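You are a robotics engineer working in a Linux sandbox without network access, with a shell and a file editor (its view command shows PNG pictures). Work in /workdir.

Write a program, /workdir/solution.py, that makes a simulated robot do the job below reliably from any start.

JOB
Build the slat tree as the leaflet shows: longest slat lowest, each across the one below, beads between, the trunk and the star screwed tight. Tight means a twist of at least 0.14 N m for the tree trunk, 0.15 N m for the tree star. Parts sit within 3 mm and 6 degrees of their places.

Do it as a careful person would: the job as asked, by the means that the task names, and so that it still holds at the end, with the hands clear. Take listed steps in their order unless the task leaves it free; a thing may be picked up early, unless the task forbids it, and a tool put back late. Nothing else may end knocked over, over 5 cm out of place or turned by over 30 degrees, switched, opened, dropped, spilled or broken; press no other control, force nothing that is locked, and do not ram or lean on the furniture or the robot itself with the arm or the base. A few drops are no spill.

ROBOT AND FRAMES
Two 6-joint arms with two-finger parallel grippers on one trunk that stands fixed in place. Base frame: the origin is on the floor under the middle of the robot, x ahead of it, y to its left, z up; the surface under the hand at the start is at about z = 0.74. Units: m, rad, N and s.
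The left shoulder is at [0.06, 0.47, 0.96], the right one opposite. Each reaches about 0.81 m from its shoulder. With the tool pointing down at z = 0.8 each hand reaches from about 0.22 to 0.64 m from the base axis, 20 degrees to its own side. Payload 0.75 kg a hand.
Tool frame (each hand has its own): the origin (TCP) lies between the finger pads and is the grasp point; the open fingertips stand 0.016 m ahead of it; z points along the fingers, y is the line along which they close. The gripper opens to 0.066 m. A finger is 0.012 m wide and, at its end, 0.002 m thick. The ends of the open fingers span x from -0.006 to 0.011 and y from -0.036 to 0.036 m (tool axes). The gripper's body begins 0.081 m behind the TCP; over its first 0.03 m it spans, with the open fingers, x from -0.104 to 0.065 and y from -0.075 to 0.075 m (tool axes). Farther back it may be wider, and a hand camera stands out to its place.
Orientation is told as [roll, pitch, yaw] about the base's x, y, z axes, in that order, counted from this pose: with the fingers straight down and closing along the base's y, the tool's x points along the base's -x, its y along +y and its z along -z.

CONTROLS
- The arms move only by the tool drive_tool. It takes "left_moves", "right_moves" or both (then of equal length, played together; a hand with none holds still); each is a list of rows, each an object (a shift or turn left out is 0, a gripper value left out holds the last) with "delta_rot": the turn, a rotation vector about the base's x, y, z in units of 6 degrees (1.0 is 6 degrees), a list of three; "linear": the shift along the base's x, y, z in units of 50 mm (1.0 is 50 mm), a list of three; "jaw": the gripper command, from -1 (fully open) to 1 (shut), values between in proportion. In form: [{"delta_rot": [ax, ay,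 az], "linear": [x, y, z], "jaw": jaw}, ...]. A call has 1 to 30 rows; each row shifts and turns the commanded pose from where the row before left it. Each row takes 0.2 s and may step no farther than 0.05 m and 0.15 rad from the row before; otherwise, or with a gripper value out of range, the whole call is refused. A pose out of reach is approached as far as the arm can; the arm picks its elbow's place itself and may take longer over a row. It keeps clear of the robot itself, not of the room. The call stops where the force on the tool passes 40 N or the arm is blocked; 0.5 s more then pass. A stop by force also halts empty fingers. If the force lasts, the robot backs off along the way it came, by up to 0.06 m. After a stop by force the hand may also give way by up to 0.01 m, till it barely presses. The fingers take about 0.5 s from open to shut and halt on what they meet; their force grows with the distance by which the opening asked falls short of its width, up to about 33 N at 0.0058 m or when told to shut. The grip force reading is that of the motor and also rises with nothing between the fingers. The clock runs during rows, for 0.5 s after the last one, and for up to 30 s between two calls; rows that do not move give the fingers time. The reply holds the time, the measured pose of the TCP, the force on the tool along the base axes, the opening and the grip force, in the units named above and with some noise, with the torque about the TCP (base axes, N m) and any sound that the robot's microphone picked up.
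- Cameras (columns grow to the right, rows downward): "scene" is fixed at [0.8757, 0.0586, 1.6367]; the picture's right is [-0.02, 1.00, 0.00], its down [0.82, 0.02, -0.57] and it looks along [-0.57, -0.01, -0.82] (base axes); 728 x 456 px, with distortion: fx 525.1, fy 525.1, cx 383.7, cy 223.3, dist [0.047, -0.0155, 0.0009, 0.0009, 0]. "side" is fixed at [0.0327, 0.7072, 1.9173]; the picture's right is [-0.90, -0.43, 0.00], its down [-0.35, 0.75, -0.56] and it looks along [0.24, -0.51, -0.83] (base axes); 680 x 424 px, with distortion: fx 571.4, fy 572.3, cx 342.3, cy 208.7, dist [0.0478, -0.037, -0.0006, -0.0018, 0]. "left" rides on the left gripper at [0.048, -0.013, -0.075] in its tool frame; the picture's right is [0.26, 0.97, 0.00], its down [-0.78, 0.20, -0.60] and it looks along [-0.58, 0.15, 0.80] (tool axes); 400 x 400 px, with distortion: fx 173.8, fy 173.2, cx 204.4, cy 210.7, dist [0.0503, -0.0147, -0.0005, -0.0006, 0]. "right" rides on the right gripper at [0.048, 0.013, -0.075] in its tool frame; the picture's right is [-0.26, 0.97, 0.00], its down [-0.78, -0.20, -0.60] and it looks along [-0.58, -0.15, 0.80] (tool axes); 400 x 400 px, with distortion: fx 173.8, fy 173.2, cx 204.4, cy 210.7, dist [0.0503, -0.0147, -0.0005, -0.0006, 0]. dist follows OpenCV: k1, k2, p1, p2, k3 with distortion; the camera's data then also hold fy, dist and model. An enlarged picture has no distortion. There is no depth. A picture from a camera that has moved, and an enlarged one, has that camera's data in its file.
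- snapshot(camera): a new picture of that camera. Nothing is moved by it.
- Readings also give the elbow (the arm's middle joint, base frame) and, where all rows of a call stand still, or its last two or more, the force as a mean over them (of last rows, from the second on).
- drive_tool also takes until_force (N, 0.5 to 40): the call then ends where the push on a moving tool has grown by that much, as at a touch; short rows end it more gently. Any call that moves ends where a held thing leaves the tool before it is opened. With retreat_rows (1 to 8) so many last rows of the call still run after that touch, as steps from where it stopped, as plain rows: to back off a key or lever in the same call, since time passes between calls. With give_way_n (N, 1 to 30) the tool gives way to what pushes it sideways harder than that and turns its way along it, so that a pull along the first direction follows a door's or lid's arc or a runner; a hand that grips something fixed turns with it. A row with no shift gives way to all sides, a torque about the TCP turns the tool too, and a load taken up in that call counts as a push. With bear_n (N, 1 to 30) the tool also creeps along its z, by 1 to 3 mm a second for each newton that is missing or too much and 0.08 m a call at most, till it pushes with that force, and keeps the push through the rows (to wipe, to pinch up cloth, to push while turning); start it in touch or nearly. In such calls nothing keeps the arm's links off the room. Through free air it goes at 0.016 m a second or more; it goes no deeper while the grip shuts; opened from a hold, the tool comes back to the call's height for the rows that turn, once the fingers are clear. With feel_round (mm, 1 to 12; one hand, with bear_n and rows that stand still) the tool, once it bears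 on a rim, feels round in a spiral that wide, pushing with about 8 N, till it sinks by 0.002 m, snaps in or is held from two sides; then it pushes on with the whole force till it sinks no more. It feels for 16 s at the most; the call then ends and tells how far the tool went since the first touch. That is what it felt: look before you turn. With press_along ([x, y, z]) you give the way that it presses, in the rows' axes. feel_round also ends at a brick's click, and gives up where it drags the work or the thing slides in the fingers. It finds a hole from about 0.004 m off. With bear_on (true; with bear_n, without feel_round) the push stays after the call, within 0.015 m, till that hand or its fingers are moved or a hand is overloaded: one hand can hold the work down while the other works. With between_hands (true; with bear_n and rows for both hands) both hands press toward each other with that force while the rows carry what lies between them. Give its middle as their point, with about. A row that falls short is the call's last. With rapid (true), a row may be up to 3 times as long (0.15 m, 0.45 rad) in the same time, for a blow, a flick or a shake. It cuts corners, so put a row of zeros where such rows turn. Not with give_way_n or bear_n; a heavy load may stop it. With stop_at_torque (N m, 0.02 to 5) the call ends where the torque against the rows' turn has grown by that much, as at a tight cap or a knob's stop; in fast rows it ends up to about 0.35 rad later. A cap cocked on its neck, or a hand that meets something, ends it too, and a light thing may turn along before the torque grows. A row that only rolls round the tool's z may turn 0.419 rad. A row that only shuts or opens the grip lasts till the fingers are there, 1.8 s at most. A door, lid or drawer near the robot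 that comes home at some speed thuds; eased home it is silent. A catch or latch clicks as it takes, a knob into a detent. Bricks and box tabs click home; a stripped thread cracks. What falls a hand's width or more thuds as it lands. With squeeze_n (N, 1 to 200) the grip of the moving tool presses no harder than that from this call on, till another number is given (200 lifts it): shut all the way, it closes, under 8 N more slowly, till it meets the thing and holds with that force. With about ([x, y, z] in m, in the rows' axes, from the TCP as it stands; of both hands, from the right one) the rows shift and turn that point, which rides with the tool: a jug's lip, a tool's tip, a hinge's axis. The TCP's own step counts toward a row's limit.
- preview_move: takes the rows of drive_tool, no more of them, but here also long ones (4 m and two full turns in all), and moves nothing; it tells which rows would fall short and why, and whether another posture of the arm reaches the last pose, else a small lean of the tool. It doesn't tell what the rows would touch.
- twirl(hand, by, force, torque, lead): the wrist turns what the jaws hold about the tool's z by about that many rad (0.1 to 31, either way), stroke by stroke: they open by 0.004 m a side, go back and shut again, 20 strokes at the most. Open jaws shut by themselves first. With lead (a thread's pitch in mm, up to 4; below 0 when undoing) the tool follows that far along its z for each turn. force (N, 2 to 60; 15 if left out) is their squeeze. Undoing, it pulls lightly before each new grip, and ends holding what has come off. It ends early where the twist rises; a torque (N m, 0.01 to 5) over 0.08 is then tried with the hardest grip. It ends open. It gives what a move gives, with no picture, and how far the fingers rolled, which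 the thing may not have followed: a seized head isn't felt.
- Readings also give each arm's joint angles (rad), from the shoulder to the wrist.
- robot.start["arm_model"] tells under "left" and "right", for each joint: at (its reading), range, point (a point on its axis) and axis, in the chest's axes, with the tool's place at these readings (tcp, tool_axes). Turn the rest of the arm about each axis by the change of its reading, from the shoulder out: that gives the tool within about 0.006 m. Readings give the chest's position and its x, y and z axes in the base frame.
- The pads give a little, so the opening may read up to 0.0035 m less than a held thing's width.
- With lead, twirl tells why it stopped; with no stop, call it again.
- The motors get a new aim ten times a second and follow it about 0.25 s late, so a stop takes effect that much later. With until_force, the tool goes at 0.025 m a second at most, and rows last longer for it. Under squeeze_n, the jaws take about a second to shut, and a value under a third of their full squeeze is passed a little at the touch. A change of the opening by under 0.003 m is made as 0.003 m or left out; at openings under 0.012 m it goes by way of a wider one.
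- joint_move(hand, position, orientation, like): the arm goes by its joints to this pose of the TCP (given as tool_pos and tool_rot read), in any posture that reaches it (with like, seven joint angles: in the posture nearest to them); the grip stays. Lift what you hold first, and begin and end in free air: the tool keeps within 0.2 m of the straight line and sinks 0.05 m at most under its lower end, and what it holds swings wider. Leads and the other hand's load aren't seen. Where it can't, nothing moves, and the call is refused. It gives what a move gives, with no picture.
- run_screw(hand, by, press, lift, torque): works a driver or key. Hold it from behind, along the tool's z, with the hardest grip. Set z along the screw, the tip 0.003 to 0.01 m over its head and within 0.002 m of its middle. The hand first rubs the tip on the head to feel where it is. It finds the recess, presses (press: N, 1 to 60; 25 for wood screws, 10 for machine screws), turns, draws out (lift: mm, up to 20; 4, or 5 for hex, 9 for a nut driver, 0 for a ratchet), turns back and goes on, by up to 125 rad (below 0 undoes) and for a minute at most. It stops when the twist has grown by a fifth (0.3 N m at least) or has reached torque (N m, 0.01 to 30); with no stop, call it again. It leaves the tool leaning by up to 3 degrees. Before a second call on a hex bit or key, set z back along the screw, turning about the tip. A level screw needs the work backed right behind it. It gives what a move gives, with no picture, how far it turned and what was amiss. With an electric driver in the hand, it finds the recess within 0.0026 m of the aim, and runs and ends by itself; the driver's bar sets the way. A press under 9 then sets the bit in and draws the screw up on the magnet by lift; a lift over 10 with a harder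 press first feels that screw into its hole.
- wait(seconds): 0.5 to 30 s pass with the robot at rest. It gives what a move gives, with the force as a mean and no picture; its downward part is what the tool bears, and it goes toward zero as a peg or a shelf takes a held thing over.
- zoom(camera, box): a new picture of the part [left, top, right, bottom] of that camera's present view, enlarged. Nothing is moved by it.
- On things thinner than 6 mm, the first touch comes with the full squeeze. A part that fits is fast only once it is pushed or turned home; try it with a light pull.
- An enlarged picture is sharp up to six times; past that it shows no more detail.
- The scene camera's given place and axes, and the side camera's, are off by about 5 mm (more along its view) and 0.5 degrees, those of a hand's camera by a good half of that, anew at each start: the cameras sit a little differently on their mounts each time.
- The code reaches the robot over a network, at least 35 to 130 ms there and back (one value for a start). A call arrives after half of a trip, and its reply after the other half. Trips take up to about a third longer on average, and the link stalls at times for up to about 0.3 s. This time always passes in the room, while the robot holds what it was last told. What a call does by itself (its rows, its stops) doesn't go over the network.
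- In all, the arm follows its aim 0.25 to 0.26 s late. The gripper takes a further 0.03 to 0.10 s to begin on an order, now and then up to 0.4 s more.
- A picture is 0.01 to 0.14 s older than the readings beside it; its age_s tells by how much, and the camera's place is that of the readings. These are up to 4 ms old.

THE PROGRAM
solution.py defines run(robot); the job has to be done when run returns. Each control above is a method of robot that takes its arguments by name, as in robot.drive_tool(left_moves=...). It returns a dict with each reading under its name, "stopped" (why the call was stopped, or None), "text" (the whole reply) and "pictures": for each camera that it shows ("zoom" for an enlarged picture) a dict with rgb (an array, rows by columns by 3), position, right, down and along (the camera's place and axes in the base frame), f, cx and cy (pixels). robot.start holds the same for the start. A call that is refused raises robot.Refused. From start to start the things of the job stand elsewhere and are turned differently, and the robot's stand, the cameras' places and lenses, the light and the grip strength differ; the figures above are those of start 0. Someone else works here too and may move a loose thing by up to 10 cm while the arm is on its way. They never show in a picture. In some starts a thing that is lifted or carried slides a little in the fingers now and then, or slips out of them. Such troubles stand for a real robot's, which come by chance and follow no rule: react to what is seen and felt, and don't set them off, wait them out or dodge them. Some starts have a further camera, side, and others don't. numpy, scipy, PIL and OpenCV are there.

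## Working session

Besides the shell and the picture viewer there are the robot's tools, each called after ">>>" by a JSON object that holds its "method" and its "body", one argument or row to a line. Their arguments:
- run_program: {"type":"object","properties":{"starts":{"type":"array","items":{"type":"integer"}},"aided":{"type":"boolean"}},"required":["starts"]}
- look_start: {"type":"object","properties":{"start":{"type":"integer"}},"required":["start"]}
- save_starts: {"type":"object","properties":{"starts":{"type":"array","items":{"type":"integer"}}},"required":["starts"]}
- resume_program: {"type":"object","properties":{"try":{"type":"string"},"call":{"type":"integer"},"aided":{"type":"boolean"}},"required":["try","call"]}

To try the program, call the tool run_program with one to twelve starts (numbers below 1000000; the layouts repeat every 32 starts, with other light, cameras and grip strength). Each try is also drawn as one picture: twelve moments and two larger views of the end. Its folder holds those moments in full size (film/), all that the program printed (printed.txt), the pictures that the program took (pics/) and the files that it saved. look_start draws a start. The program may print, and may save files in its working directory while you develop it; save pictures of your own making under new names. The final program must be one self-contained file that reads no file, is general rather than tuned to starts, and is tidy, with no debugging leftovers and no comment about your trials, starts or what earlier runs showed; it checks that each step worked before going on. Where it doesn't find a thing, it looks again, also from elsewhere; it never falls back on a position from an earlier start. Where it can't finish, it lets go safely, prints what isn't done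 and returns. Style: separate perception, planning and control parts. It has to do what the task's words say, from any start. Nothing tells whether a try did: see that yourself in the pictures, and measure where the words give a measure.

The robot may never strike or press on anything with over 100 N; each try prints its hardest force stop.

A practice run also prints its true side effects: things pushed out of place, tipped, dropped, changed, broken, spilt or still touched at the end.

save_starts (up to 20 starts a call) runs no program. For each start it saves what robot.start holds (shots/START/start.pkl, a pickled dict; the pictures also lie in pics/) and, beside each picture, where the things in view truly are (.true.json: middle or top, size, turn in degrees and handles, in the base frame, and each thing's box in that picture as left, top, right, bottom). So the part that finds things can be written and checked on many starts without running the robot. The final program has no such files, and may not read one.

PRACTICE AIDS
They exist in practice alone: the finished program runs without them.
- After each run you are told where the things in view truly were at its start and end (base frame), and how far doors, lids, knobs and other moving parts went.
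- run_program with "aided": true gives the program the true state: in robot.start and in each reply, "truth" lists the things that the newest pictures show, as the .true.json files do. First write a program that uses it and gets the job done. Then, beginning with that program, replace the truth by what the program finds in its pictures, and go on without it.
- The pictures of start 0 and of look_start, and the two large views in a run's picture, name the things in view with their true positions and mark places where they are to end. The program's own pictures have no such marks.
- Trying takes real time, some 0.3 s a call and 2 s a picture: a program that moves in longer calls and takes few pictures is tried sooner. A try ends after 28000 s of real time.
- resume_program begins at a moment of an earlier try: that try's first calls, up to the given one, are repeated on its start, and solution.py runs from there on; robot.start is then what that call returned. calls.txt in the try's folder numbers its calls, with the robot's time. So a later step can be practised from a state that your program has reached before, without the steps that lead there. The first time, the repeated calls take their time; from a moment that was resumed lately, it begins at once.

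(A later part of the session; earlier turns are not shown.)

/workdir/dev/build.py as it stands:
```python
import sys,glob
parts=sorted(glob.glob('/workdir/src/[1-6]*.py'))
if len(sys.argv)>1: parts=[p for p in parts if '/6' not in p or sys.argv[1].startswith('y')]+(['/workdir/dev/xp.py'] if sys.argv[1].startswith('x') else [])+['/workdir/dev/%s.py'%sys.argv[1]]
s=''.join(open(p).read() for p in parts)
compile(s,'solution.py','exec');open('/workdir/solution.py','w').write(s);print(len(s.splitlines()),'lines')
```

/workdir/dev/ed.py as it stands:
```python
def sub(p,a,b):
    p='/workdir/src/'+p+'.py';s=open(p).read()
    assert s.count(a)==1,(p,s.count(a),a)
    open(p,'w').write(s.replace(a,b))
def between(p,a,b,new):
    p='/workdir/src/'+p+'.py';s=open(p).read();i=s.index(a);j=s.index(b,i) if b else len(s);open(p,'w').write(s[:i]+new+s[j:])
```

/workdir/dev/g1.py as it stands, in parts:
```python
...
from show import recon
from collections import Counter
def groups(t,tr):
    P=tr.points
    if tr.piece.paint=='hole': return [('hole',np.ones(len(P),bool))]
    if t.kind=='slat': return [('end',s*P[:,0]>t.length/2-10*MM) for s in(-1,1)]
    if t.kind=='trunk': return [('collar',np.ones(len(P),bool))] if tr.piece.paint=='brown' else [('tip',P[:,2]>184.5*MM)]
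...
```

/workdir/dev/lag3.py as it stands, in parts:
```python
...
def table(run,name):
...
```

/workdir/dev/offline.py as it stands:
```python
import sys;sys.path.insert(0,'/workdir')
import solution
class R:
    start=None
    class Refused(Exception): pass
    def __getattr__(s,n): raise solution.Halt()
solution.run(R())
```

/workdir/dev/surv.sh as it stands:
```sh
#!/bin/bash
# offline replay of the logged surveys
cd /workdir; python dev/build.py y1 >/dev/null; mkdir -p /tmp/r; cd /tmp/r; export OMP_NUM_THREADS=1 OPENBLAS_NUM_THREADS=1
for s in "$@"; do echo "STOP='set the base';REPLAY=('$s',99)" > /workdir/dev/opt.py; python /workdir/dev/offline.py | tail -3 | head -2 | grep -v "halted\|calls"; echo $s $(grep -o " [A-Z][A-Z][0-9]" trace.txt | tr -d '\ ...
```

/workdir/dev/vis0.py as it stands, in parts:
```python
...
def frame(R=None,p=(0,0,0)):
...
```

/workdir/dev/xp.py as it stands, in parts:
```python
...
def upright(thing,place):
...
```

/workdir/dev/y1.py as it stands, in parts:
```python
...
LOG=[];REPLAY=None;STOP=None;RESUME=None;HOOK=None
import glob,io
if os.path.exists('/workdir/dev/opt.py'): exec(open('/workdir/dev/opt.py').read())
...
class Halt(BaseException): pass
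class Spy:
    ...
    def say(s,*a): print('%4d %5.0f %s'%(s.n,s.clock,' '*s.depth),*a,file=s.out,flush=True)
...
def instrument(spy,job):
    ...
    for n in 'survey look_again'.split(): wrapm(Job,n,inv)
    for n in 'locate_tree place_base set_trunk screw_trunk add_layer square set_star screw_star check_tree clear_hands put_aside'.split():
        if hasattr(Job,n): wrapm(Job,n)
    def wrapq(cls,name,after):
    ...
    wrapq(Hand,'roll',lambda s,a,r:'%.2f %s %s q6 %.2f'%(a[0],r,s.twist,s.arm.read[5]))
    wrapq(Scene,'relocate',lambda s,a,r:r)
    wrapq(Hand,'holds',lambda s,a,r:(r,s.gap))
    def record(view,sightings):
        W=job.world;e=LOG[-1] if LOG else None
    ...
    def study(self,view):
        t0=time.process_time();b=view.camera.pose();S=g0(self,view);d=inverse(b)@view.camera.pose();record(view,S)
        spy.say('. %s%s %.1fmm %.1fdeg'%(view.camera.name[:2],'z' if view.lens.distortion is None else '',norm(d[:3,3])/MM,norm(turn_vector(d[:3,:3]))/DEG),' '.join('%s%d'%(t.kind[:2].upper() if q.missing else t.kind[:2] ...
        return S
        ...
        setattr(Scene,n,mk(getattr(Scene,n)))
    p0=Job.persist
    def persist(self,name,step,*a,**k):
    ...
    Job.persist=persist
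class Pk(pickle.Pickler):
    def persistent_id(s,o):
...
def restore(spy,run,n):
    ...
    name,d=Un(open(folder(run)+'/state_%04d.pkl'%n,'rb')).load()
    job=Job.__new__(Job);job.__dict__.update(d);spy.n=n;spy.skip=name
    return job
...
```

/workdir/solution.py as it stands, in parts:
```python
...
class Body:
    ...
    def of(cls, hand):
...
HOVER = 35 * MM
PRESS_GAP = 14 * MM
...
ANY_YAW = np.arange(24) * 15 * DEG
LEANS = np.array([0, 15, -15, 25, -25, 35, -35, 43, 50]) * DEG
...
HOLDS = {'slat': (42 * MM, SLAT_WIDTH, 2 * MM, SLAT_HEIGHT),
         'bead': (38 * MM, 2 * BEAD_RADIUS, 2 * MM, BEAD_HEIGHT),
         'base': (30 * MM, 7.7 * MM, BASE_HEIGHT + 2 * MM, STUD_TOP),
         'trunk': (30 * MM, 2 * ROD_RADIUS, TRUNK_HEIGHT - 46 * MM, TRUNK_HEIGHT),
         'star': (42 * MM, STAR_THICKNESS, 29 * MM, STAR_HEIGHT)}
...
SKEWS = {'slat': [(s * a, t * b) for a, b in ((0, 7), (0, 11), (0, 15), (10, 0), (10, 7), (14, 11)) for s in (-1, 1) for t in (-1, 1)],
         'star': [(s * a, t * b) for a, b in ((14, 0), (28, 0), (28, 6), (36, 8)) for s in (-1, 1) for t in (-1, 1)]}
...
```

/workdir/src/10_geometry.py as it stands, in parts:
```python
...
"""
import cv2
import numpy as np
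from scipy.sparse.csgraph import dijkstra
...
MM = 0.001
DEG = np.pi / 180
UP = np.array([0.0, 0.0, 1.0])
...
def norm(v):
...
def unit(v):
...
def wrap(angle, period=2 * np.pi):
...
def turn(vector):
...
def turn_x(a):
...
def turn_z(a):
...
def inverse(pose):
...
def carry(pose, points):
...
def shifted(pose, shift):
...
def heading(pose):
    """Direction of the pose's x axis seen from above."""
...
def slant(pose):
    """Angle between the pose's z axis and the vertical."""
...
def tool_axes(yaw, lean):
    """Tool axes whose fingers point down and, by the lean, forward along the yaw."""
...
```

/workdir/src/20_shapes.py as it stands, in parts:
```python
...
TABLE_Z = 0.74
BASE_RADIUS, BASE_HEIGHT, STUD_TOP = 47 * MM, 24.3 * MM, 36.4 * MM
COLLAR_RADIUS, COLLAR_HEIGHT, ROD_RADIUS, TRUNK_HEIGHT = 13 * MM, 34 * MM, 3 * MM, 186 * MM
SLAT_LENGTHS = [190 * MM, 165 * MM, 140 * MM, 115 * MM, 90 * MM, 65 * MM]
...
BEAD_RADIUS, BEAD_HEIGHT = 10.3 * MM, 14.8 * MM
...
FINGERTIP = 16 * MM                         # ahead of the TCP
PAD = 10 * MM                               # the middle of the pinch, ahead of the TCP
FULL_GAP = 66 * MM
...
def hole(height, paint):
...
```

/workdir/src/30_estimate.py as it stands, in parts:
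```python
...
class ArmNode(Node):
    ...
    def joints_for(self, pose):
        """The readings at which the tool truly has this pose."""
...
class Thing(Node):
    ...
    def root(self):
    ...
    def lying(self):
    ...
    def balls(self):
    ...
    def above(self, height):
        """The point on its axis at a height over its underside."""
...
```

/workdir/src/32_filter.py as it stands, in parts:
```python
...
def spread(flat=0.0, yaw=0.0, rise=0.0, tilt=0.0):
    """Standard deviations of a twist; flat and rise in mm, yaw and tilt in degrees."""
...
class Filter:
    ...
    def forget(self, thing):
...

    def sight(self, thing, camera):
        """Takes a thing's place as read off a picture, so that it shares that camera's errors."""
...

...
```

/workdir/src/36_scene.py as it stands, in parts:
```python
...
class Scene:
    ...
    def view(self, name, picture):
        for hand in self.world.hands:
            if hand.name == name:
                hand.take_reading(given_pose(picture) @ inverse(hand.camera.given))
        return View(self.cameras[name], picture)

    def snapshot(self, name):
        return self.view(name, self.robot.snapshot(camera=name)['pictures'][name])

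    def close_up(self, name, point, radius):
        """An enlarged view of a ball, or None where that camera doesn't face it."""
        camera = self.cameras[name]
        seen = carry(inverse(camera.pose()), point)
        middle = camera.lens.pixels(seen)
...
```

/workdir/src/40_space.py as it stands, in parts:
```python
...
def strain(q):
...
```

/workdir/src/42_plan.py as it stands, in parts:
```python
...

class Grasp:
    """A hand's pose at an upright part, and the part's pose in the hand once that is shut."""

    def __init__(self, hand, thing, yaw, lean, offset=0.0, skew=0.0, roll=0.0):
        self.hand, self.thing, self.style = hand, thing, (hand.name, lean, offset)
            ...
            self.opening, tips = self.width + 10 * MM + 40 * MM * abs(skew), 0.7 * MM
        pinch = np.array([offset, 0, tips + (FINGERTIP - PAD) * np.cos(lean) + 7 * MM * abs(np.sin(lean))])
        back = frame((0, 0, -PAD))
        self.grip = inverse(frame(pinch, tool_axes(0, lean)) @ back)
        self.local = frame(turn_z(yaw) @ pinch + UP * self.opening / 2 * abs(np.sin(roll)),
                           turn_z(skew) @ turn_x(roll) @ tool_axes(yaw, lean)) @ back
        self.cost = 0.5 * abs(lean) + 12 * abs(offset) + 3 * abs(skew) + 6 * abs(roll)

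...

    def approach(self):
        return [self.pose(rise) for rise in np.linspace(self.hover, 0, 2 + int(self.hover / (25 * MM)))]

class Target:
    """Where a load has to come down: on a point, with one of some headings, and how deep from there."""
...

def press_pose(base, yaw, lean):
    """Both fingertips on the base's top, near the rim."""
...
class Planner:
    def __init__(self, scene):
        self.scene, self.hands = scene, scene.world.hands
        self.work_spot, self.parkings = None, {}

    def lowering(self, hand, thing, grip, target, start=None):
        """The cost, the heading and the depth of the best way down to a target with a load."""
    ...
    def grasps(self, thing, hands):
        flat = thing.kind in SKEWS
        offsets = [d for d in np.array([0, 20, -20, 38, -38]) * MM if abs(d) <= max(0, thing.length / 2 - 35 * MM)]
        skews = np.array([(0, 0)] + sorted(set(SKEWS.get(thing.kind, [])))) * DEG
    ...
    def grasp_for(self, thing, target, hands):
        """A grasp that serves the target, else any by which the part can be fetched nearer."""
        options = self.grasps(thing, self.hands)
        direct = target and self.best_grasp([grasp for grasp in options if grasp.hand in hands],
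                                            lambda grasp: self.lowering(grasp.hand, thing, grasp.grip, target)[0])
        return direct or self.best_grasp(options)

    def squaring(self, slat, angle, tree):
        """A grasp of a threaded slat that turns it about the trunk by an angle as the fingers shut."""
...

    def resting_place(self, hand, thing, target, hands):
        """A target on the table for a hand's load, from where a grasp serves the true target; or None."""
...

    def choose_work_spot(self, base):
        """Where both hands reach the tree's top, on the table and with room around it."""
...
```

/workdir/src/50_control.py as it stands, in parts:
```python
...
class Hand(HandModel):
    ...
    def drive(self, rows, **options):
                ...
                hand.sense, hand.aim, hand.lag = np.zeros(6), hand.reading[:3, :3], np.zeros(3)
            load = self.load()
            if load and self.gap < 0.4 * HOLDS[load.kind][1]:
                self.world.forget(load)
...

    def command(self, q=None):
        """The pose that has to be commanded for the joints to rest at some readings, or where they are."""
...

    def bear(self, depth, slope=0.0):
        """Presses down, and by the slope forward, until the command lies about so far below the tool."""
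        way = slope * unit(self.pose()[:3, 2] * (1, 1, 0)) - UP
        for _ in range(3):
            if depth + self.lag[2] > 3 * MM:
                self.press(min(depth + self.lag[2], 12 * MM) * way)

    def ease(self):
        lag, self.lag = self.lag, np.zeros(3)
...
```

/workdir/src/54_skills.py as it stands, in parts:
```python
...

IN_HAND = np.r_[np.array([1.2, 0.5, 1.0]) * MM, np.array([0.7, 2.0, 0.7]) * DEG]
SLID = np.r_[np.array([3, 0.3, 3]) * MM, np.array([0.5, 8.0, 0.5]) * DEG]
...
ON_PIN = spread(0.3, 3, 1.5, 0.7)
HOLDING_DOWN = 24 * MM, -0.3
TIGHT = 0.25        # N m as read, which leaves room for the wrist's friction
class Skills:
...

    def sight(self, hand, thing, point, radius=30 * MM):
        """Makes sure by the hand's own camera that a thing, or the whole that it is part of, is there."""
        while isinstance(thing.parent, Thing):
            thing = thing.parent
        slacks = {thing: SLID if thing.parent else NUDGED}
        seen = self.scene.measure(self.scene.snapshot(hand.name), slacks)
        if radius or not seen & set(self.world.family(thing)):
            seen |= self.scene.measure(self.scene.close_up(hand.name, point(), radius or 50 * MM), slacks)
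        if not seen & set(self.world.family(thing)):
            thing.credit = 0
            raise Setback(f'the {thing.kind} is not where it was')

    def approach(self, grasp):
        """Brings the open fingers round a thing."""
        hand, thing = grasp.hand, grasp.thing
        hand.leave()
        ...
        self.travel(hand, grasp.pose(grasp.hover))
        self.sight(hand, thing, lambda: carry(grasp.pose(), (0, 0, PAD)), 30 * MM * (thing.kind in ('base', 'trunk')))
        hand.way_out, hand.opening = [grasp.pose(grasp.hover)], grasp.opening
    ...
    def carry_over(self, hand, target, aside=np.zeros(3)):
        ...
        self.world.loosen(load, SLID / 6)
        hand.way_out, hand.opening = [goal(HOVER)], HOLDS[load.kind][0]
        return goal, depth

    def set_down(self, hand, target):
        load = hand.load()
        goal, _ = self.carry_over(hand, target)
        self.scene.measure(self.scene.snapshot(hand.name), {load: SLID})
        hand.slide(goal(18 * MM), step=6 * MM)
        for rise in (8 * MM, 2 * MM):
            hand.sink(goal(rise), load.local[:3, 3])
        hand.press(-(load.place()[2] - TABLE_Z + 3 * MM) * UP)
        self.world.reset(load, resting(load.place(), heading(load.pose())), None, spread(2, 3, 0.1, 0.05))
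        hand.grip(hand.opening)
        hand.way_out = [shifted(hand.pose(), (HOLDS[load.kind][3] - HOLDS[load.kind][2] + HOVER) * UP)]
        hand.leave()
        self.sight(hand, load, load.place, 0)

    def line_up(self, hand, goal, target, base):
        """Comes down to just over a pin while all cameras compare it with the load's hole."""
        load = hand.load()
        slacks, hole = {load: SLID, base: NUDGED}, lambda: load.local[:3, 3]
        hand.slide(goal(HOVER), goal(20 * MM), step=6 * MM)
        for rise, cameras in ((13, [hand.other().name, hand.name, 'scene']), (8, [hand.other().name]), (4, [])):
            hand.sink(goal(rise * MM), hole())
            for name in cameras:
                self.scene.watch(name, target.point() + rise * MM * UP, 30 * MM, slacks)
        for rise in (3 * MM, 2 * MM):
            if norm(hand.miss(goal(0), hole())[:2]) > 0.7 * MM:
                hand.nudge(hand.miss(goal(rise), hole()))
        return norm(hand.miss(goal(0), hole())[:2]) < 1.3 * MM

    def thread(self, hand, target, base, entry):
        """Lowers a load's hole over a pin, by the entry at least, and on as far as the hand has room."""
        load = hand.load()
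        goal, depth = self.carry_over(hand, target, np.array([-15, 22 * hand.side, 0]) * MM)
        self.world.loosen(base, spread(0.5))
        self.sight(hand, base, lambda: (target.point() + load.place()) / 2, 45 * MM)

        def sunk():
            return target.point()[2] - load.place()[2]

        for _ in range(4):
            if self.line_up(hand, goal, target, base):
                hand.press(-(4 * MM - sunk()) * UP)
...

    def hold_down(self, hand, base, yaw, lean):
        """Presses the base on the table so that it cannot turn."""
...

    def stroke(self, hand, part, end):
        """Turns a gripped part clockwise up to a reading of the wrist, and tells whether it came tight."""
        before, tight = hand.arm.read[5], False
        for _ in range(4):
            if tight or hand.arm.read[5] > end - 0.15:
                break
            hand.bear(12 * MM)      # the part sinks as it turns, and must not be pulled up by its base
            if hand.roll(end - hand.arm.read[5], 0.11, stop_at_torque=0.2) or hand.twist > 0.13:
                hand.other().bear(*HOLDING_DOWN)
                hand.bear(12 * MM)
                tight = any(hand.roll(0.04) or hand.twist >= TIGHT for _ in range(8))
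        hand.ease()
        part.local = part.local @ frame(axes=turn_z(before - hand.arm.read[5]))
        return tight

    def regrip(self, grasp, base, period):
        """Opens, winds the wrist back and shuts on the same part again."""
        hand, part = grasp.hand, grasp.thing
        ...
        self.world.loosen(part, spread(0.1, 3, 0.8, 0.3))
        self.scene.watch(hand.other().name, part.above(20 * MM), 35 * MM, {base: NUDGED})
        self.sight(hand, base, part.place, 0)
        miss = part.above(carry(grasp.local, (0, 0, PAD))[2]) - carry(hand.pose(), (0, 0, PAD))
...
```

```bash
cd /workdir/dev; cat > e2.py <<'E'
from ed import *
sub('10_geometry','''import cv2
import numpy''','''from collections import Counter
from functools import partial

import cv2
import numpy''')
sub('42_plan','''

class Grasp:
''','''# Where on its axis a lying part is pinched, and its width there.
GIRDLES = {'bead': (BEAD_HEIGHT / 2, 2 * BEAD_RADIUS), 'trunk': (100 * MM, 2 * ROD_RADIUS), 'star': (47.6 * MM, 53 * MM)}
BACK_TO_TCP = frame((0, 0, -PAD))


def pinch_rise(lean):
    """How far the pinch lies above the lowest corner of the fingertips."""
    return (FINGERTIP - PAD) * np.cos(lean) + 7 * MM * abs(np.sin(lean))


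class Grasp:
''')
sub('42_plan','''        pinch = np.array([offset, 0, tips + (FINGERTIP - PAD) * np.cos(lean) + 7 * MM * abs(np.sin(lean))])
        back = frame((0, 0, -PAD))
        self.grip = inverse(frame(pinch, tool_axes(0, lean)) @ back)''','''        pinch = np.array([offset, 0, tips + pinch_rise(lean)])
        self.grip = inverse(frame(pinch, tool_axes(0, lean)) @ BACK_TO_TCP)''')
sub('42_plan',"@ tool_axes(yaw, lean)) @ back\n","@ tool_axes(yaw, lean)) @ BACK_TO_TCP\n")
between('42_plan','class Target:','def press_pose','''class SideGrasp(Grasp):
    """A grasp of a lying part. The fingers lean toward its underside, which for a bead may be either end."""

    def __init__(self, hand, thing, lean, flipped):
        self.hand, self.thing, self.style, self.cost = hand, thing, (hand.name, lean, 0.0), 0.0
        height, self.width = GIRDLES[thing.kind]
        self.opening, self.hover = min(self.width + 20 * MM, FULL_GAP), 55 * MM
        pose = thing.pose() @ (frame((0, 0, BEAD_HEIGHT), turn_x(np.pi)) if flipped else np.eye(4))
        pinch, yaw = carry(pose, (0, 0, height)), np.arctan2(-pose[1, 2], -pose[0, 2])
        pinch[2] = max(pinch[2], TABLE_Z + 1.5 * MM + pinch_rise(lean))
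        tool = frame(pinch, tool_axes(yaw + np.pi * (lean < 0), lean)) @ BACK_TO_TCP
        self.local, self.grip = inverse(thing.pose()) @ tool, inverse(tool) @ pose


class Target:
    """Where a load has to come down: on a point, with one of some headings, and how deep from there."""

    def __init__(self, point, yaws=ANY_YAW, depth=0.0, spared=(), upright=False, screwed=False, tilt=np.eye(3)):
        self.point, self.yaws, self.depth, self.spared, self.tilt = point, yaws, depth, spared, tilt
        self.upright, self.screwed = upright, screwed      # to be held from above; to be turned clockwise then
        self.offset = np.zeros(3)

    def pose(self, yaw, rise=0.0):
        return frame(self.point() + self.offset + rise * UP, turn_z(yaw) @ self.tilt)


''')
sub('42_plan','''        self.work_spot, self.parkings = None, {}
''','''        self.work_spot, self.parkings = None, {}
        self.tried = Counter()      # styles of grasp used for the present step, so that a repeat may differ
''')
sub('42_plan','''        flat = thing.kind in SKEWS
''','''        if thing.lying():
            return [SideGrasp(hand, thing, lean, flipped) for hand in hands for lean in np.r_[LEANS, -DEG, 56 * DEG]
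                    for flipped in {False, thing.kind == 'bead'}]
        flat = thing.kind in SKEWS
''')
sub('42_plan','''        """A grasp that serves the target, else any by which the part can be fetched nearer."""
        options = self.grasps(thing, self.hands)
''','''        """A grasp that serves the target, else one by which the part can be laid where another does."""
        options = self.grasps(thing, [hand for hand in self.hands if not hand.load()])
        for grasp in options:
            grasp.cost += 0.3 * self.tried[thing.kind, grasp.style]
''')
sub('42_plan','''        return direct or self.best_grasp(options)
''','''        return direct or self.best_grasp(
            options, lambda grasp: 0 if self.resting_place(grasp.hand, thing, grasp.grip, target, hands) else np.inf)
''')
between('42_plan','    def resting_place(','    def choose_work_spot','''    def resting_place(self, hand, thing, grip, target=None, hands=()):
        """A target on the table for a load, from where a grasp serves the true target; or None.

        A bead that is held from the side may be set on its rim, from where it tips upright.
        """
        seconds = [Grasp(other, thing, 0, lean) for other in hands for lean in LEANS] if target else []
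        seconds = [(grasp.cost + self.lowering(grasp.hand, thing, grasp.grip, target)[0], grasp) for grasp in seconds]
        seconds = sorted((option for option in seconds if option[0] < np.inf), key=lambda option: option[0])[:3]
        steepest = 56 * DEG if grip[0, 2] < 0 else 35 * DEG
        tipping = np.clip(slant(grip) - steepest + 10 * DEG, 0, 35 * DEG) if thing.kind == 'bead' and slant(grip) > steepest else 0
        tilt, options = turn(tipping * unit(np.cross(UP, grip[2, :3]))), []
        for pose in self.free_places(thing):
            cost = strain(hand.joints_for(pose @ frame(axes=tilt) @ inverse(grip))) + 2 * norm(pose[:2, 3] - thing.place()[:2])
            cost += 10 * max(0.0, 0.16 - norm(pose[:2, 3] - self.work_spot))
            if cost < np.inf and not target:
                options.append((cost, pose, None, None))
            for use, grasp in seconds if cost < np.inf else []:
                for yaw in (0, np.pi) if thing.kind in SKEWS else ANY_YAW[::3]:
                    again = pose @ frame(axes=turn_z(yaw)) @ grasp.local
                    options.append((cost + use + strain(grasp.hand.joints_for(again)), pose, grasp, again))
        for cost, pose, grasp, again in sorted(options, key=lambda option: option[0])[:300]:
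            place = Target((pose[:3, 3] + 9 * MM * np.sin(tipping) * UP).copy, [heading(pose)], tilt=tilt)
            if cost < np.inf and self.lowering(hand, thing, grip, place)[0] < np.inf and (
                    grasp is None or Space(self.scene, Body(grasp.hand, grasp.opening), [thing]).cost(
                        [shifted(again, grasp.hover * UP), again]) < 1.5):
                return place
        return None

''')
# ---- control
between('50_control','''            load = self.load()
            if load and self.gap''','    def command(','''            for hand in self.world.hands:
                load = hand.load()
                if load and hand.gap < 0.4 * HOLDS[load.kind][1]:
                    self.world.forget(load)
                    raise Setback(f'the {load.kind} slipped out of the {hand.name} hand')
            if reply['stopped'] and 'stop_at_torque' in options and 'torque' in reply['stopped']:
                return True
            if reply['stopped']:
                raise Setback(f'the {self.name} hand was stopped: {reply["stopped"]}')
        return False

''')
between('50_control','    def bear(','    def ease(','''    def bear(self, depth, slope=0.0):
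        """Presses down, and by the slope forward, with the command about so far below the tool."""
        way = slope * unit(self.pose()[:3, 2] * (1, 1, 0)) - UP
        for _ in range(3):
            if abs(depth + self.lag[2]) > 3 * MM:
                self.press(min(depth + self.lag[2], 12 * MM) * way)

''')
# ---- skills
between('54_skills','IN_HAND = ','HOLDING_DOWN','''IN_HAND = np.r_[np.array([1.0, 0.5, 1.0]) * MM, np.array([0.7, 2.0, 0.7]) * DEG]
''')
between('54_skills','    def sight(','    def approach(','''    def sight(self, hand, thing, point, radius=30 * MM):
        """Makes sure that a thing is where it is thought to be, by the hand's own camera if that can see it."""
        view = self.scene.snapshot(hand.name)
        verdicts = [self.scene.measure(view, thing)[thing]]
        if radius or verdicts[0] < 1:
            verdicts.append(self.scene.measure(self.scene.close_up(hand.name, point(), radius or 50 * MM), thing)[thing])
        for name in [hand.other().name] + self.scene.fixed:
            if max(verdicts) < 1 and (min(verdicts) == 0 or thing.parent or len(self.world.family(thing)) > 1):
                verdicts.append(self.scene.watch([name], point(), max(radius, 0.6 * thing.length, 60 * MM), thing)[thing])
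        if max(verdicts) < 1:
            thing.credit = 0
            self.scene.take_stock(view)
            raise Setback(f'the {thing.kind} is not where it was')

''')
sub('54_skills',"30 * MM * (thing.kind in ('base', 'trunk')))","30 * MM * (thing.kind in ('base', 'trunk') or thing.lying()))")
sub('54_skills',"        hand.way_out, hand.opening = [goal(HOVER)], HOLDS[load.kind][0]\n","        hand.way_out, hand.opening = [goal(HOVER)], np.clip(hand.gap + 15 * MM, HOLDS[load.kind][0], FULL_GAP)\n")
between('54_skills','    def set_down(','    def hold_down(','''    def set_down(self, hand, target):
        load = hand.load()
        goal, _ = self.carry_over(hand, target)
        self.scene.measure(self.scene.snapshot(hand.name))
        hand.slide(goal(18 * MM), step=6 * MM)
        if load.kind in ('trunk', 'star'):      # these topple unless they are truly upright
            self.scene.watch(self.scene.cameras, load.above(HOLDS[load.kind][3] / 2), 0.6 * HOLDS[load.kind][3])
            hand.slide(goal(12 * MM))
        for rise in (8 * MM, 2 * MM):
            hand.sink(goal(rise), load.local[:3, 3])
        hand.press(-(load.place()[2] - target.point()[2] + 3 * MM) * UP)
        self.world.reset(load, resting(load.place(), heading(load.pose())), None, spread(2, 3, 0.1, 0.05))
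        hand.grip(hand.opening)
        hand.way_out = [shifted(hand.pose(), (HOLDS[load.kind][3] - HOLDS[load.kind][2] + HOVER) * UP)]
        hand.leave()
        self.sight(hand, load, load.place, 0)

    def line_up(self, hand, goal, target, base):
        """Comes down to just over a pin while all cameras compare it with the load's hole."""
        load, other = hand.load(), hand.other().name
        hand.slide(goal(HOVER), goal(20 * MM), step=6 * MM)
        hand.sink(goal(13 * MM), load.local[:3, 3])
        whole = self.scene.watch([other] + self.scene.fixed, load.place(), max(0.55 * load.length, 30 * MM), base)
        near = self.scene.watch([hand.name], target.point() + 13 * MM * UP, 30 * MM, base)
        if max(whole[load], near[load]) < 1:
            self.sight(hand, load, load.place, 0)
        hand.sink(goal(8 * MM), load.local[:3, 3])
        self.scene.watch([other], target.point() + 8 * MM * UP, 30 * MM, base)
        hand.sink(goal(4 * MM), load.local[:3, 3])
        for rise in (3 * MM, 2 * MM):
            if norm(hand.miss(goal(0), load.local[:3, 3])[:2]) > 0.7 * MM:
                hand.nudge(hand.miss(goal(rise), load.local[:3, 3]))
        return norm(hand.miss(goal(0), load.local[:3, 3])[:2]) < 1.3 * MM

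    def enter(self, hand, target, base, entry):
        """Presses a load gently on its pin, and tells whether it is seen to be over it by the entry."""
        load = hand.load()
        hand.press(-(4 * MM - target.sunk(load)) * UP)
        while target.sunk(load) < entry + 2 * MM and hand.lag[2] > -11 * MM:
            hand.press(-3 * MM * UP)
        self.world.loosen(load, SLID / 3)
        self.world.loosen(base, spread(0.5))
        verdicts = self.scene.watch([hand.other().name, hand.name], target.point(), max(0.45 * load.length, 30 * MM), base)
        if verdicts[load] < 1:
            self.sight(hand, load, load.place, 0)
        return target.sunk(load) > entry and norm((load.place() - target.point())[:2]) < 4 * MM

    def thread(self, hand, target, pin, entry):
        """Lowers a load's hole over a pin, by the entry at least, and on as far as the hand has room."""
        load, base = hand.load(), pin.root()
        goal, depth = self.carry_over(hand, target, np.array([-15, 22 * hand.side, 0]) * MM)
        self.world.loosen(base, spread(0.5))
        self.sight(hand, pin, lambda: (target.point() + load.place()) / 2, 45 * MM)
        doubt = self.world.doubt(load, pin, target.point())
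        for offset in np.array([0, 0, 2.5, -2.5]) * MM:
            target.offset = offset * doubt
            if self.line_up(hand, goal, target, base) and self.enter(hand, target, base, entry):
                break
            hand.ease()
        else:
            raise Setback(f'the {load.kind} does not go over its pin')
        while target.screwed and hand.lag[2] > -8 * MM and target.sunk(load) < 14 * MM:
            hand.press(-3 * MM * UP)
        while target.sunk(load) < depth - 3 * MM:
            before = target.sunk(load)
            hand.press(hand.miss(goal(-min(depth - 1 * MM, before + 20 * MM)), load.local[:3, 3]))
            if target.sunk(load) < before + 3 * MM:
                break

''')
sub('42_plan','''turn_z(yaw) @ self.tilt)
''','''turn_z(yaw) @ self.tilt)

    def sunk(self, load):
        return self.point()[2] - load.place()[2]
''')
between('54_skills','    def stroke(','    def regrip','''    def stroke(self, hand, part, end):
        """Turns a gripped part clockwise up to a reading of the wrist, and tells whether it came tight."""
        before, tight = hand.arm.read[5], False
        depth = 10 * MM if part.kind == 'star' else 0       # a push would squeeze the thin rod out of the pads
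        for _ in range(4):
            if tight or hand.arm.read[5] > end - 0.15:
                break
            hand.bear(depth)
            if hand.roll(end - hand.arm.read[5], 0.11, stop_at_torque=0.2) or hand.twist > 0.13:
                hand.other().bear(*HOLDING_DOWN)
                hand.bear(depth)
                tight = any(hand.roll(0.04) or hand.twist >= TIGHT for _ in range(8))
        hand.ease()
        part.local = part.local @ frame(axes=turn_z(before - hand.arm.read[5]))
        return tight

''')
sub('54_skills','''        self.scene.watch(hand.other().name, part.above(20 * MM), 35 * MM, {base: NUDGED})
        self.sight(hand, base, part.place, 0)''','''        self.scene.watch([hand.other().name], part.above(20 * MM), 35 * MM, base)
        self.sight(hand, part, part.place, 0)''')
E
python e2.py
cat > ../src/60_job.py <<'E'


# ======================================================================================
# The job
# ======================================================================================

LAYERS = [layer for length in SLAT_LENGTHS for layer in (('slat', length), ('bead', 0))][:-1]
STAR_DRAG = 2.5 * DEG       # the star takes the top slat along a little as it is screwed down
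PATIENCE = 7                # setbacks in one step


class Job:
    """Takes whichever step is next by the state of the tree, so that a setback only means looking again."""

    def __init__(self, robot):
        self.robot, self.world = robot, Filter()
        self.hands = self.world.hands = [Hand(robot, self.world, name) for name in ('left', 'right')]
        self.left, self.right = self.hands
        self.scene = Scene(robot, self.world)
        self.planner = Planner(self.scene)
        self.skills = Skills(self.scene, self.planner)
        self.base = self.stance = None
        self.finished = set()       # parts that are placed, tight or square, and checks that are passed
        self.setbacks, self.troubled = Counter(), False

    def run(self):
        while self.steps_left() and self.setbacks[self.steps_left()[0][0]] < PATIENCE:
            name, step = self.steps_left()[0]
            self.troubled = not self.attempt(name, partial(self.recover, self.setbacks[name]) if self.troubled else step)
        any(self.attempt('clear the hands', self.clear_hands) for _ in range(3))
        left = [name for name, _ in self.steps_left()]
        print('Not done: ' + '; '.join(left) if left else 'The tree is built.')

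    def attempt(self, name, step):
        try:
            step()
            return True
        except Exception as trouble:
            print(f'To {name}: {trouble}')
            self.setbacks[name] += 1
            return False

    def recover(self, setbacks):
        """Backs out, takes a load aside or, if that didn't help, lays it down, and looks again."""
        for hand in self.hands:
            hand.leave()
        for hand in self.hands:
            if hand.load():
                self.put_aside(hand, keep=setbacks % 3 != 2 and hand.load().credit > 0)
        self.look_again()

    # The state of the tree

    def riders(self, thing, *kinds):
        return [rider for rider in self.world.things if thing and rider.parent is thing and rider.kind in kinds]

    @property
    def trunk(self):
        return next(iter(self.riders(self.base, 'trunk')), None)

    @property
    def stack(self):
        return sorted(self.riders(self.trunk, 'slat', 'bead'), key=lambda part: part.local[2, 3])

    @property
    def star(self):
        return next(iter(self.riders(self.trunk, 'star')), None)

    def tip(self):
        return self.trunk.above(TRUNK_HEIGHT)

    def seat(self):
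        """The height on the trunk at which the next part comes to rest."""
        return self.stack[-1].local[2, 3] + HOLDS[self.stack[-1].kind][3] if self.stack else COLLAR_HEIGHT

    def slat_yaw(self, k):
        return heading(self.stack[0].pose()) + k // 2 * np.pi / 2 + STAR_DRAG * (k == len(LAYERS) - 1 and not self.star)

    def askew(self, k):
        return wrap(self.slat_yaw(k) - heading(self.stack[k].pose()), np.pi)

    def steps_left(self):
        stack, done = self.stack, self.finished
        steps = [('look round', 'survey' in done, self.survey),
                 ('set the base within reach', self.base in done and self.base in self.world.things, self.place_base),
                 ('put the trunk on the base', self.trunk, self.set_trunk),
                 ('screw the trunk tight', self.trunk in done, self.screw_trunk)]
        for k, (kind, _) in enumerate(LAYERS):
            steps.append((f'thread {kind} {k // 2 + 1}', k < len(stack), self.add_layer))
            if kind == 'slat' and k:
                steps.append((f'set slat {k // 2 + 1} across', k < len(stack) and stack[k] in done, partial(self.square, k)))
        steps += [('check the slats', 'slats' in done, self.check_slats), ('put the star on', self.star, self.set_star),
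                  ('screw the star tight', self.star in done, self.screw_star), ('check the tree', 'tree' in done, self.check_tree)]
        return [(name, step) for name, is_done, step in steps if not is_done]

    # Looking

    def park(self):
        for hand in self.hands:
            hand.leave()
        for hand in self.hands:
            if not hand.load():
                self.skills.travel(hand, self.planner.parking(hand))

    def look_from_afar(self):
        views = {name: self.scene.snapshot(name) for name in self.scene.fixed}
        for view in views.values():
            self.scene.take_stock(view)
        for point in ((0.38, -0.17), (0.38, 0.17), (0.55, -0.1), (0.55, 0.2)):
            view = self.scene.close_up('scene', np.r_[point, TABLE_Z], 0.19)
            if view:
                self.scene.take_stock(view)
        self.scene.note_clutter(views['scene'])

    def look_from(self, hand, pose):
        q = hand.joints_for(pose)
        if strain(q) < np.inf and Space(self.scene, Body.of(hand), travelling=True).gaps(q).min() > 10 * MM:
            self.skills.travel(hand, pose)
            self.scene.take_stock(self.scene.snapshot(hand.name))

    def survey(self):
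        for name in self.scene.fixed:
            self.scene.take_stock(self.scene.view(name, self.robot.start['pictures'][name]))
        self.park()
        self.look_from_afar()
        for hand in self.hands:
            hand.grip(FULL_GAP)
            for pose in self.planner.viewpoints(hand):
                self.look_from(hand, pose)
            self.park()
        self.finished.add('survey')

    def locate_tree(self):
        """Makes sure of the place and heading of what has been built so far."""
        base = self.base
        self.world.loosen(base, spread(1, 3))
        views = [view for view in (self.scene.close_up(name, base.above(0.1), 0.19) for name in self.scene.fixed) if view]
        if not any(self.scene.measure(view, base)[base] > 0 for view in views):
            if not any(self.scene.relocate(view, base, 0.12) for view in views) and self.trunk in self.finished:
                raise Setback('the tree is not to be seen')
        self.planner.work_spot = base.place()[:2]

    def inspect_top(self):
        """A loose trunk or star may have come off its pin, and a part that was lost may have gone over it."""
        for part in (self.star, self.trunk):
            if part and part not in self.finished:
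                if self.scene.watch(self.scene.cameras, part.above(HOLDS[part.kind][3] / 2), 0.6 * HOLDS[part.kind][3], part)[part] < 0:
                    self.world.forget(part)
        if not self.trunk:
            kind, length, pin, height = 'trunk', 0, self.base, STUD_TOP - 8 * MM
        elif len(self.stack) < len(LAYERS):
            kind, length, pin, height = *LAYERS[len(self.stack)], self.trunk, self.seat()
        else:
            kind, length, pin, height = 'star', 0, self.trunk, TRUNK_HEIGHT - 9 * MM
        if not self.star and not any(hand.load() for hand in self.hands) and pin in self.finished:
            options = [(frame((0, 0, height), turn_z(yaw)), ON_PIN, length) for yaw in (ANY_YAW[:12] if kind in SKEWS else [0])]
            views = (self.scene.close_up(name, pin.above(height + HOLDS[kind][3] / 2), 0.11) for name in self.scene.cameras)
            any(view and self.scene.adopt(view, kind, options, pin) for view in views)

    def look_again(self):
        self.park()
        if self.trunk:
            self.locate_tree()
        if self.base in self.world.things:
            self.inspect_top()
        self.look_from_afar()

    def find(self, kind, length=0):
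        """The part of a kind that a hand holds, else the one that lies nearest to the work."""
        def candidates():
            held = [hand.load() for hand in self.hands if hand.load() and hand.load().kind == kind]
            loose = [thing for thing in self.scene.loose(kind, length) if thing.credit > 0]
            spot = self.planner.work_spot
            return held or sorted(loose, key=lambda thing: (
                len(thing.witnesses) < 2, self.planner.tried[thing], norm(thing.place()[:2] - spot) if kind == 'bead' else 0))

        for hand in self.hands:
            for pose in self.planner.viewpoints(hand):
                if not candidates() and not hand.load():
                    self.look_from(hand, pose)
        if not candidates():
            raise Setback(f'no {kind} is to be seen')
        return candidates()[0]

    # Fetching

    def fetch(self, thing, target, hands):
        """Ends with the thing in a hand that can bring it to the target, if need be by way of the table."""
        for _ in range(3):
            if thing.parent is None:
                grasp = self.planner.grasp_for(thing, target, hands)
                self.planner.tried.update([thing, grasp and (thing, grasp.style)])
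                if grasp is None:
                    raise Setback(f'the {thing.kind} is out of reach')
                self.skills.make_way(Body(grasp.hand, grasp.opening), grasp.approach(), np.r_[self.planner.work_spot, TABLE_Z])
                self.skills.pick(grasp)
            hand = next(hand for hand in self.hands if hand.load() is thing)
            if not target or (hand in hands and self.planner.lowering(hand, thing, thing.local, target)[0] < np.inf):
                return hand
            self.put_aside(hand, target, hands)
        raise Setback(f'no grasp of the {thing.kind} serves')

    def put_aside(self, hand, target=None, hands=(), keep=False):
        load = hand.load()
        place = self.planner.resting_place(hand, load, load.local, target, hands)
        if place is None and not keep:
            raise Setback(f'there is no place to lay the {load.kind} down')
        if place:
            (self.skills.carry_over if keep else self.skills.set_down)(hand, place)

    def hold_base(self, hand, stance=None):
        """Has a hand press on the base, in a given stance or in the best one."""
        if hand.way_out and stance in (None, self.stance):
            return
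        hand.leave()
        stances = [stance] if stance else [(hand, *option[1:]) for option in self.planner.presses(hand, self.base)]
        if not stances:
            raise Setback('there is no room to hold the base')
        self.stance = stances[0]
        self.skills.hold_down(hand, self.base, *self.stance[1:])

    # The leaflet's steps

    def place_base(self):
        base = self.find('base')
        if base.parent is None:
            self.planner.choose_work_spot(base)
            for thing in self.planner.in_the_way():
                self.put_aside(self.fetch(thing, None, self.hands))
        spot = np.r_[self.planner.work_spot, TABLE_Z]
        if base.parent or norm(base.place() - spot) > 3 * MM:
            target = Target(spot.copy)
            self.skills.set_down(self.fetch(base, target, self.hands), target)
        self.base = base
        self.finished.add(base)

    def collar_plan(self):
        """A stance in which one hand holds the base, and the other hand's stroke on the collar."""
        stances = [(hand, *option[1:]) for hand in self.hands for option in self.planner.presses(hand, self.base)[:16:2]]
        for hand, yaw, lean in [self.stance] + stances:
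            rivals = Body(hand, PRESS_GAP).balls(hand.joints_for(press_pose(self.base, yaw, lean)))
            stroke = self.planner.collar_stroke(hand.other(), self.base, self.trunk, rivals)
            if stroke:
                return (hand, yaw, lean), stroke
        raise Setback("there is no room to reach the trunk's collar")

    def mount(self, part, pin, height):
        self.world.reset(part, frame((0, 0, height), turn_z(heading(part.pose()) - heading(pin.pose()))), pin, ON_PIN * (1, 1, 1, 1, 1, 0.3))

    def set_on(self, part, pin, height):
        """Lets a threaded part down on its pin. Held from above, it gets a first turn and stays in the fingers."""
        target = Target(lambda: pin.above(height), spared=self.world.family(self.base), upright=part.kind == 'star', screwed=True)
        hand = self.fetch(part, target, [self.right])
        if pin is self.base:
            self.hold_base(self.left)
        self.skills.thread(hand, target, pin, 2.5 * MM)
        self.hold_base(self.left)
        from_above = slant(part.local) < 8 * DEG
        self.mount(part, pin, part.place()[2] - pin.place()[2])
        hand.way_out = [shifted(hand.pose(), 55 * MM * UP)]
        if from_above:
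            self.skills.stroke(hand, part, 2.5)
        else:
            hand.leave()

    def take_hold(self, grasp, period):
        """Has the fingers shut on a part that is to be turned, with the wrist wound back."""
        self.hold_base(self.left)
        if grasp.hand.way_out:
            grasp.hand.opening = grasp.opening
            self.skills.regrip(grasp, self.base, period)
        else:
            self.skills.approach(grasp)
            if not grasp.hand.holds(grasp.width):
                raise Setback(f'the fingers missed the {grasp.thing.kind}')

    def set_trunk(self):
        self.set_on(self.find('trunk'), self.base, STUD_TOP)

    def screw_trunk(self):
        trunk, hand = self.trunk, self.right
        grasp = Grasp(hand, trunk, hand.azimuth(trunk.place()) + 2.5 - heading(trunk.pose()), 0)
        for _ in range(10):
            if trunk.local[2, 3] < BASE_HEIGHT + 1 * MM:
                break
            self.take_hold(grasp, 5.1)
            grasp.opening = 18 * MM
            if self.skills.stroke(hand, trunk, 2.55):
                break
        hand.leave()
        stance, stroke = self.collar_plan()
        holder = stance[0]
        holder.other().leave()
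        self.hold_base(holder, stance)
        if not any(self.skills.wrench(holder.other(), self.base, *stroke) > 0.18 for _ in range(5)):
            raise Setback('the trunk is not tight yet')
        self.finished.add(trunk)
        holder.leave()

    def add_layer(self):
        k, seat = len(self.stack), self.seat()
        part = self.find(*LAYERS[k])
        if k == 0:
            yaws = self.planner.first_heading(self.left, self.base, part, self.tip()) + ANY_YAW[::6]
        else:
            yaws = self.slat_yaw(k) + ANY_YAW[::12] if part.kind == 'slat' else ANY_YAW
        target = Target(self.tip, yaws, TRUNK_HEIGHT - seat, self.world.family(self.base))
        hand = self.fetch(part, target, self.hands)
        self.skills.thread(hand, target, self.trunk, 5 * MM)
        self.mount(part, self.trunk, seat)
        try:
            hand.leave()
            self.world.loosen(self.base, spread(0.7))
            self.scene.watch([hand.other().name], part.place(), max(0.6 * part.length, 40 * MM), part)
            self.skills.sight(hand, part, part.place, 0)
        except Setback:
            self.world.forget(part)
            raise

    def square(self, k):
        """Sets a slat across the one below by shutting the fingers on it."""
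        slat = self.stack[k]
        for _ in range(4):
            grasp = abs(self.askew(k)) > 2.2 * DEG and self.planner.squaring(
                slat, np.clip(self.askew(k), -10 * DEG, 10 * DEG), self.world.family(self.base))
            if not grasp:
                break
            self.skills.make_way(Body(grasp.hand, grasp.opening), grasp.approach(), self.tip())
            self.skills.approach(grasp)
            if grasp.hand.holds(grasp.width):
                slat.local = slat.local @ frame(axes=turn_z(wrap(heading(grasp.hand.pose()) - heading(slat.pose()), np.pi)))
            grasp.hand.leave()
            self.measure_slats([grasp.hand.name, grasp.hand.other().name])
        if abs(self.askew(k)) > 5 * DEG:
            raise Setback('the slat is not square to the one below')
        self.finished.add(slat)

    def measure_slats(self, cameras):
        self.world.loosen(self.base, spread(0.7))
        for slat in self.stack[::2]:
            self.world.loosen(slat, spread(0.2, 3))
        return self.scene.watch(cameras, self.trunk.above(0.1), 0.13, self.base)

    def check_slats(self, limit=3.5 * DEG):
        verdicts = self.measure_slats(self.scene.cameras)
        if any(verdicts[slat] < 0 for slat in self.stack[::2]):
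            raise Setback('not all slats are to be seen in their places')
        self.finished -= {self.stack[k] for k in range(2, len(LAYERS), 2) if abs(self.askew(k)) > limit}
        self.finished.add('slats')

    def set_star(self):
        self.set_on(self.find('star'), self.trunk, TRUNK_HEIGHT)

    def screw_star(self):
        star, hand = self.star, self.right
        grasp = min((Grasp(hand, star, yaw, 0) for yaw in (0, np.pi)), key=lambda grasp: abs(hand.joints_for(grasp.pose())[5] + 1.2))
        grasp.opening, grasp.hover = FULL_GAP, 52 * MM
        for _ in range(24):
            self.take_hold(grasp, np.pi)
            if self.skills.stroke(hand, star, 2.4):
                self.finished.add(star)
                return
        raise Setback('the star does not come tight')

    def check_tree(self):
        self.park()
        self.locate_tree()
        self.check_slats(5 * DEG)
        self.finished.add('tree')

    def clear_hands(self):
        for hand in self.hands:
            hand.leave()
            if hand.load():
                self.put_aside(hand)
        self.park()


def run(robot):
    Job(robot).run()
E
python - <<'E'
from ed import *
sub('42_plan',"        self.tried = Counter()      # styles of grasp used for the present step, so that a repeat may differ","        self.tried = Counter()      # things and their styles of grasp, so that a repeat may differ")
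sub('42_plan',"self.tried[thing.kind, grasp.style]","self.tried[thing, grasp.style]")
s=open('y1.py').read()
s=s.replace("'locate_tree place_base","'recover inspect_top check_slats locate_tree place_base")
s=s.replace("    wrapq(Scene,'relocate',lambda s,a,r:r)","    wrapq(Scene,'relocate',lambda s,a,r:r)\n    wrapq(Skills,'enter',lambda s,a,r:(r,str((a[0].load().place()-a[1].point())/MM)))\n    wrapq(Job,'measure_slats',lambda s,a,r:str(np.array([s.askew(k) for k in range(2,len(s.stack),2)])/DEG))")
i=s.index("    p0=Job.persist");j=s.index("class Pk(")
s=s[:i]+'''    p0=Job.attempt
    def attempt(self,name,step):
        if STOP and STOP in name: raise Halt()
        with open('state_%04d.pkl'%spy.n,'wb') as f: Pk(f).dump((name,job.__dict__))
        def traced():
            try: step()
            except Setback as e:
                if not hasattr(e,'said'): spy.say('SETBACK',e)
                raise
            except Exception: spy.say('CRASH',traceback.format_exc()[-1500:]);print('CRASH');raise
        return p0(self,name,traced)
    Job.attempt=attempt
    u0=Filter.restore
    g1=Filter.update
    def update(self,view,things):
        S=g1(self,view,things)
        if sys._getframe(1).f_code.co_name=='measure': spy.say('  again',' '.join('%s%d%s(%d)'%(t.kind[:2].upper() if q.missing else t.kind[:2],min(9,q.share*10),'!'*(q.amiss and not q.missing),q.merit) for t,q in S.items() if q.points>=8))
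        return S
    Filter.update=update
'''+s[j:]
s=s.replace("import glob,io","import glob,io,sys").replace(";spy.n=n;spy.skip=name",";spy.n=n")
s=s.replace("'%s%d'%(t.kind[:2].upper() if q.missing else t.kind[:2],min(9,q.share*10)) for t,q in S.items()","'%s%d%s'%(t.kind[:2].upper() if q.missing else t.kind[:2],min(9,q.share*10),'' if q.missing else '!' if q.amiss else '' if q.seen else '?') for t,q in S.items()")
open('y1.py','w').write(s)
E
cd ..; python dev/build.py y1; grep -n "slat_ends\|NUDGED\|bears_out\|\.shows(view" src/*; bash dev/surv.sh 22.32 22.33 22.35
```

```text
2616 lines
src/30_estimate.py:277:    keep = view.lens.shows(view.lens.pixels(carry(to_camera, samples)), 4)
22.32 HO4 SL5 28 53 = base(3,4) slat115(3,3) slat165(3,3) slat65(3,3) slat90(2,2) slat190(3,3) slat140(3,2) bead(3,3) bead(3,3) bead(3,4) bead(3,4) bead(3,4) holder(3,4) star(3,4) trunk(3,4)
22.33 TR4 ST5 28 51 = holder(3,4) base(3,4) slat140(3,4) slat90(3,2) slat65(3,3) slat190(3,3) slat115(3,3) bead(3,4) bead(3,3) bead(3,4) bead(3,4) bead(3,3) star(3,4) trunk(3,4) slat165(3,3)
22.35 BA5 HO5 ST5 BA5 SL5 SL2 28 53 = holder(3,4) slat140(3,3) slat165(3,4) slat65(3,4) slat115(3,3) slat190(3,3) bead(3,4) bead(3,4) bead(3,4) bead(3,4) bead(3,4) star(3,4) trunk(3,4) slat90(3,3) base(3,3)
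```

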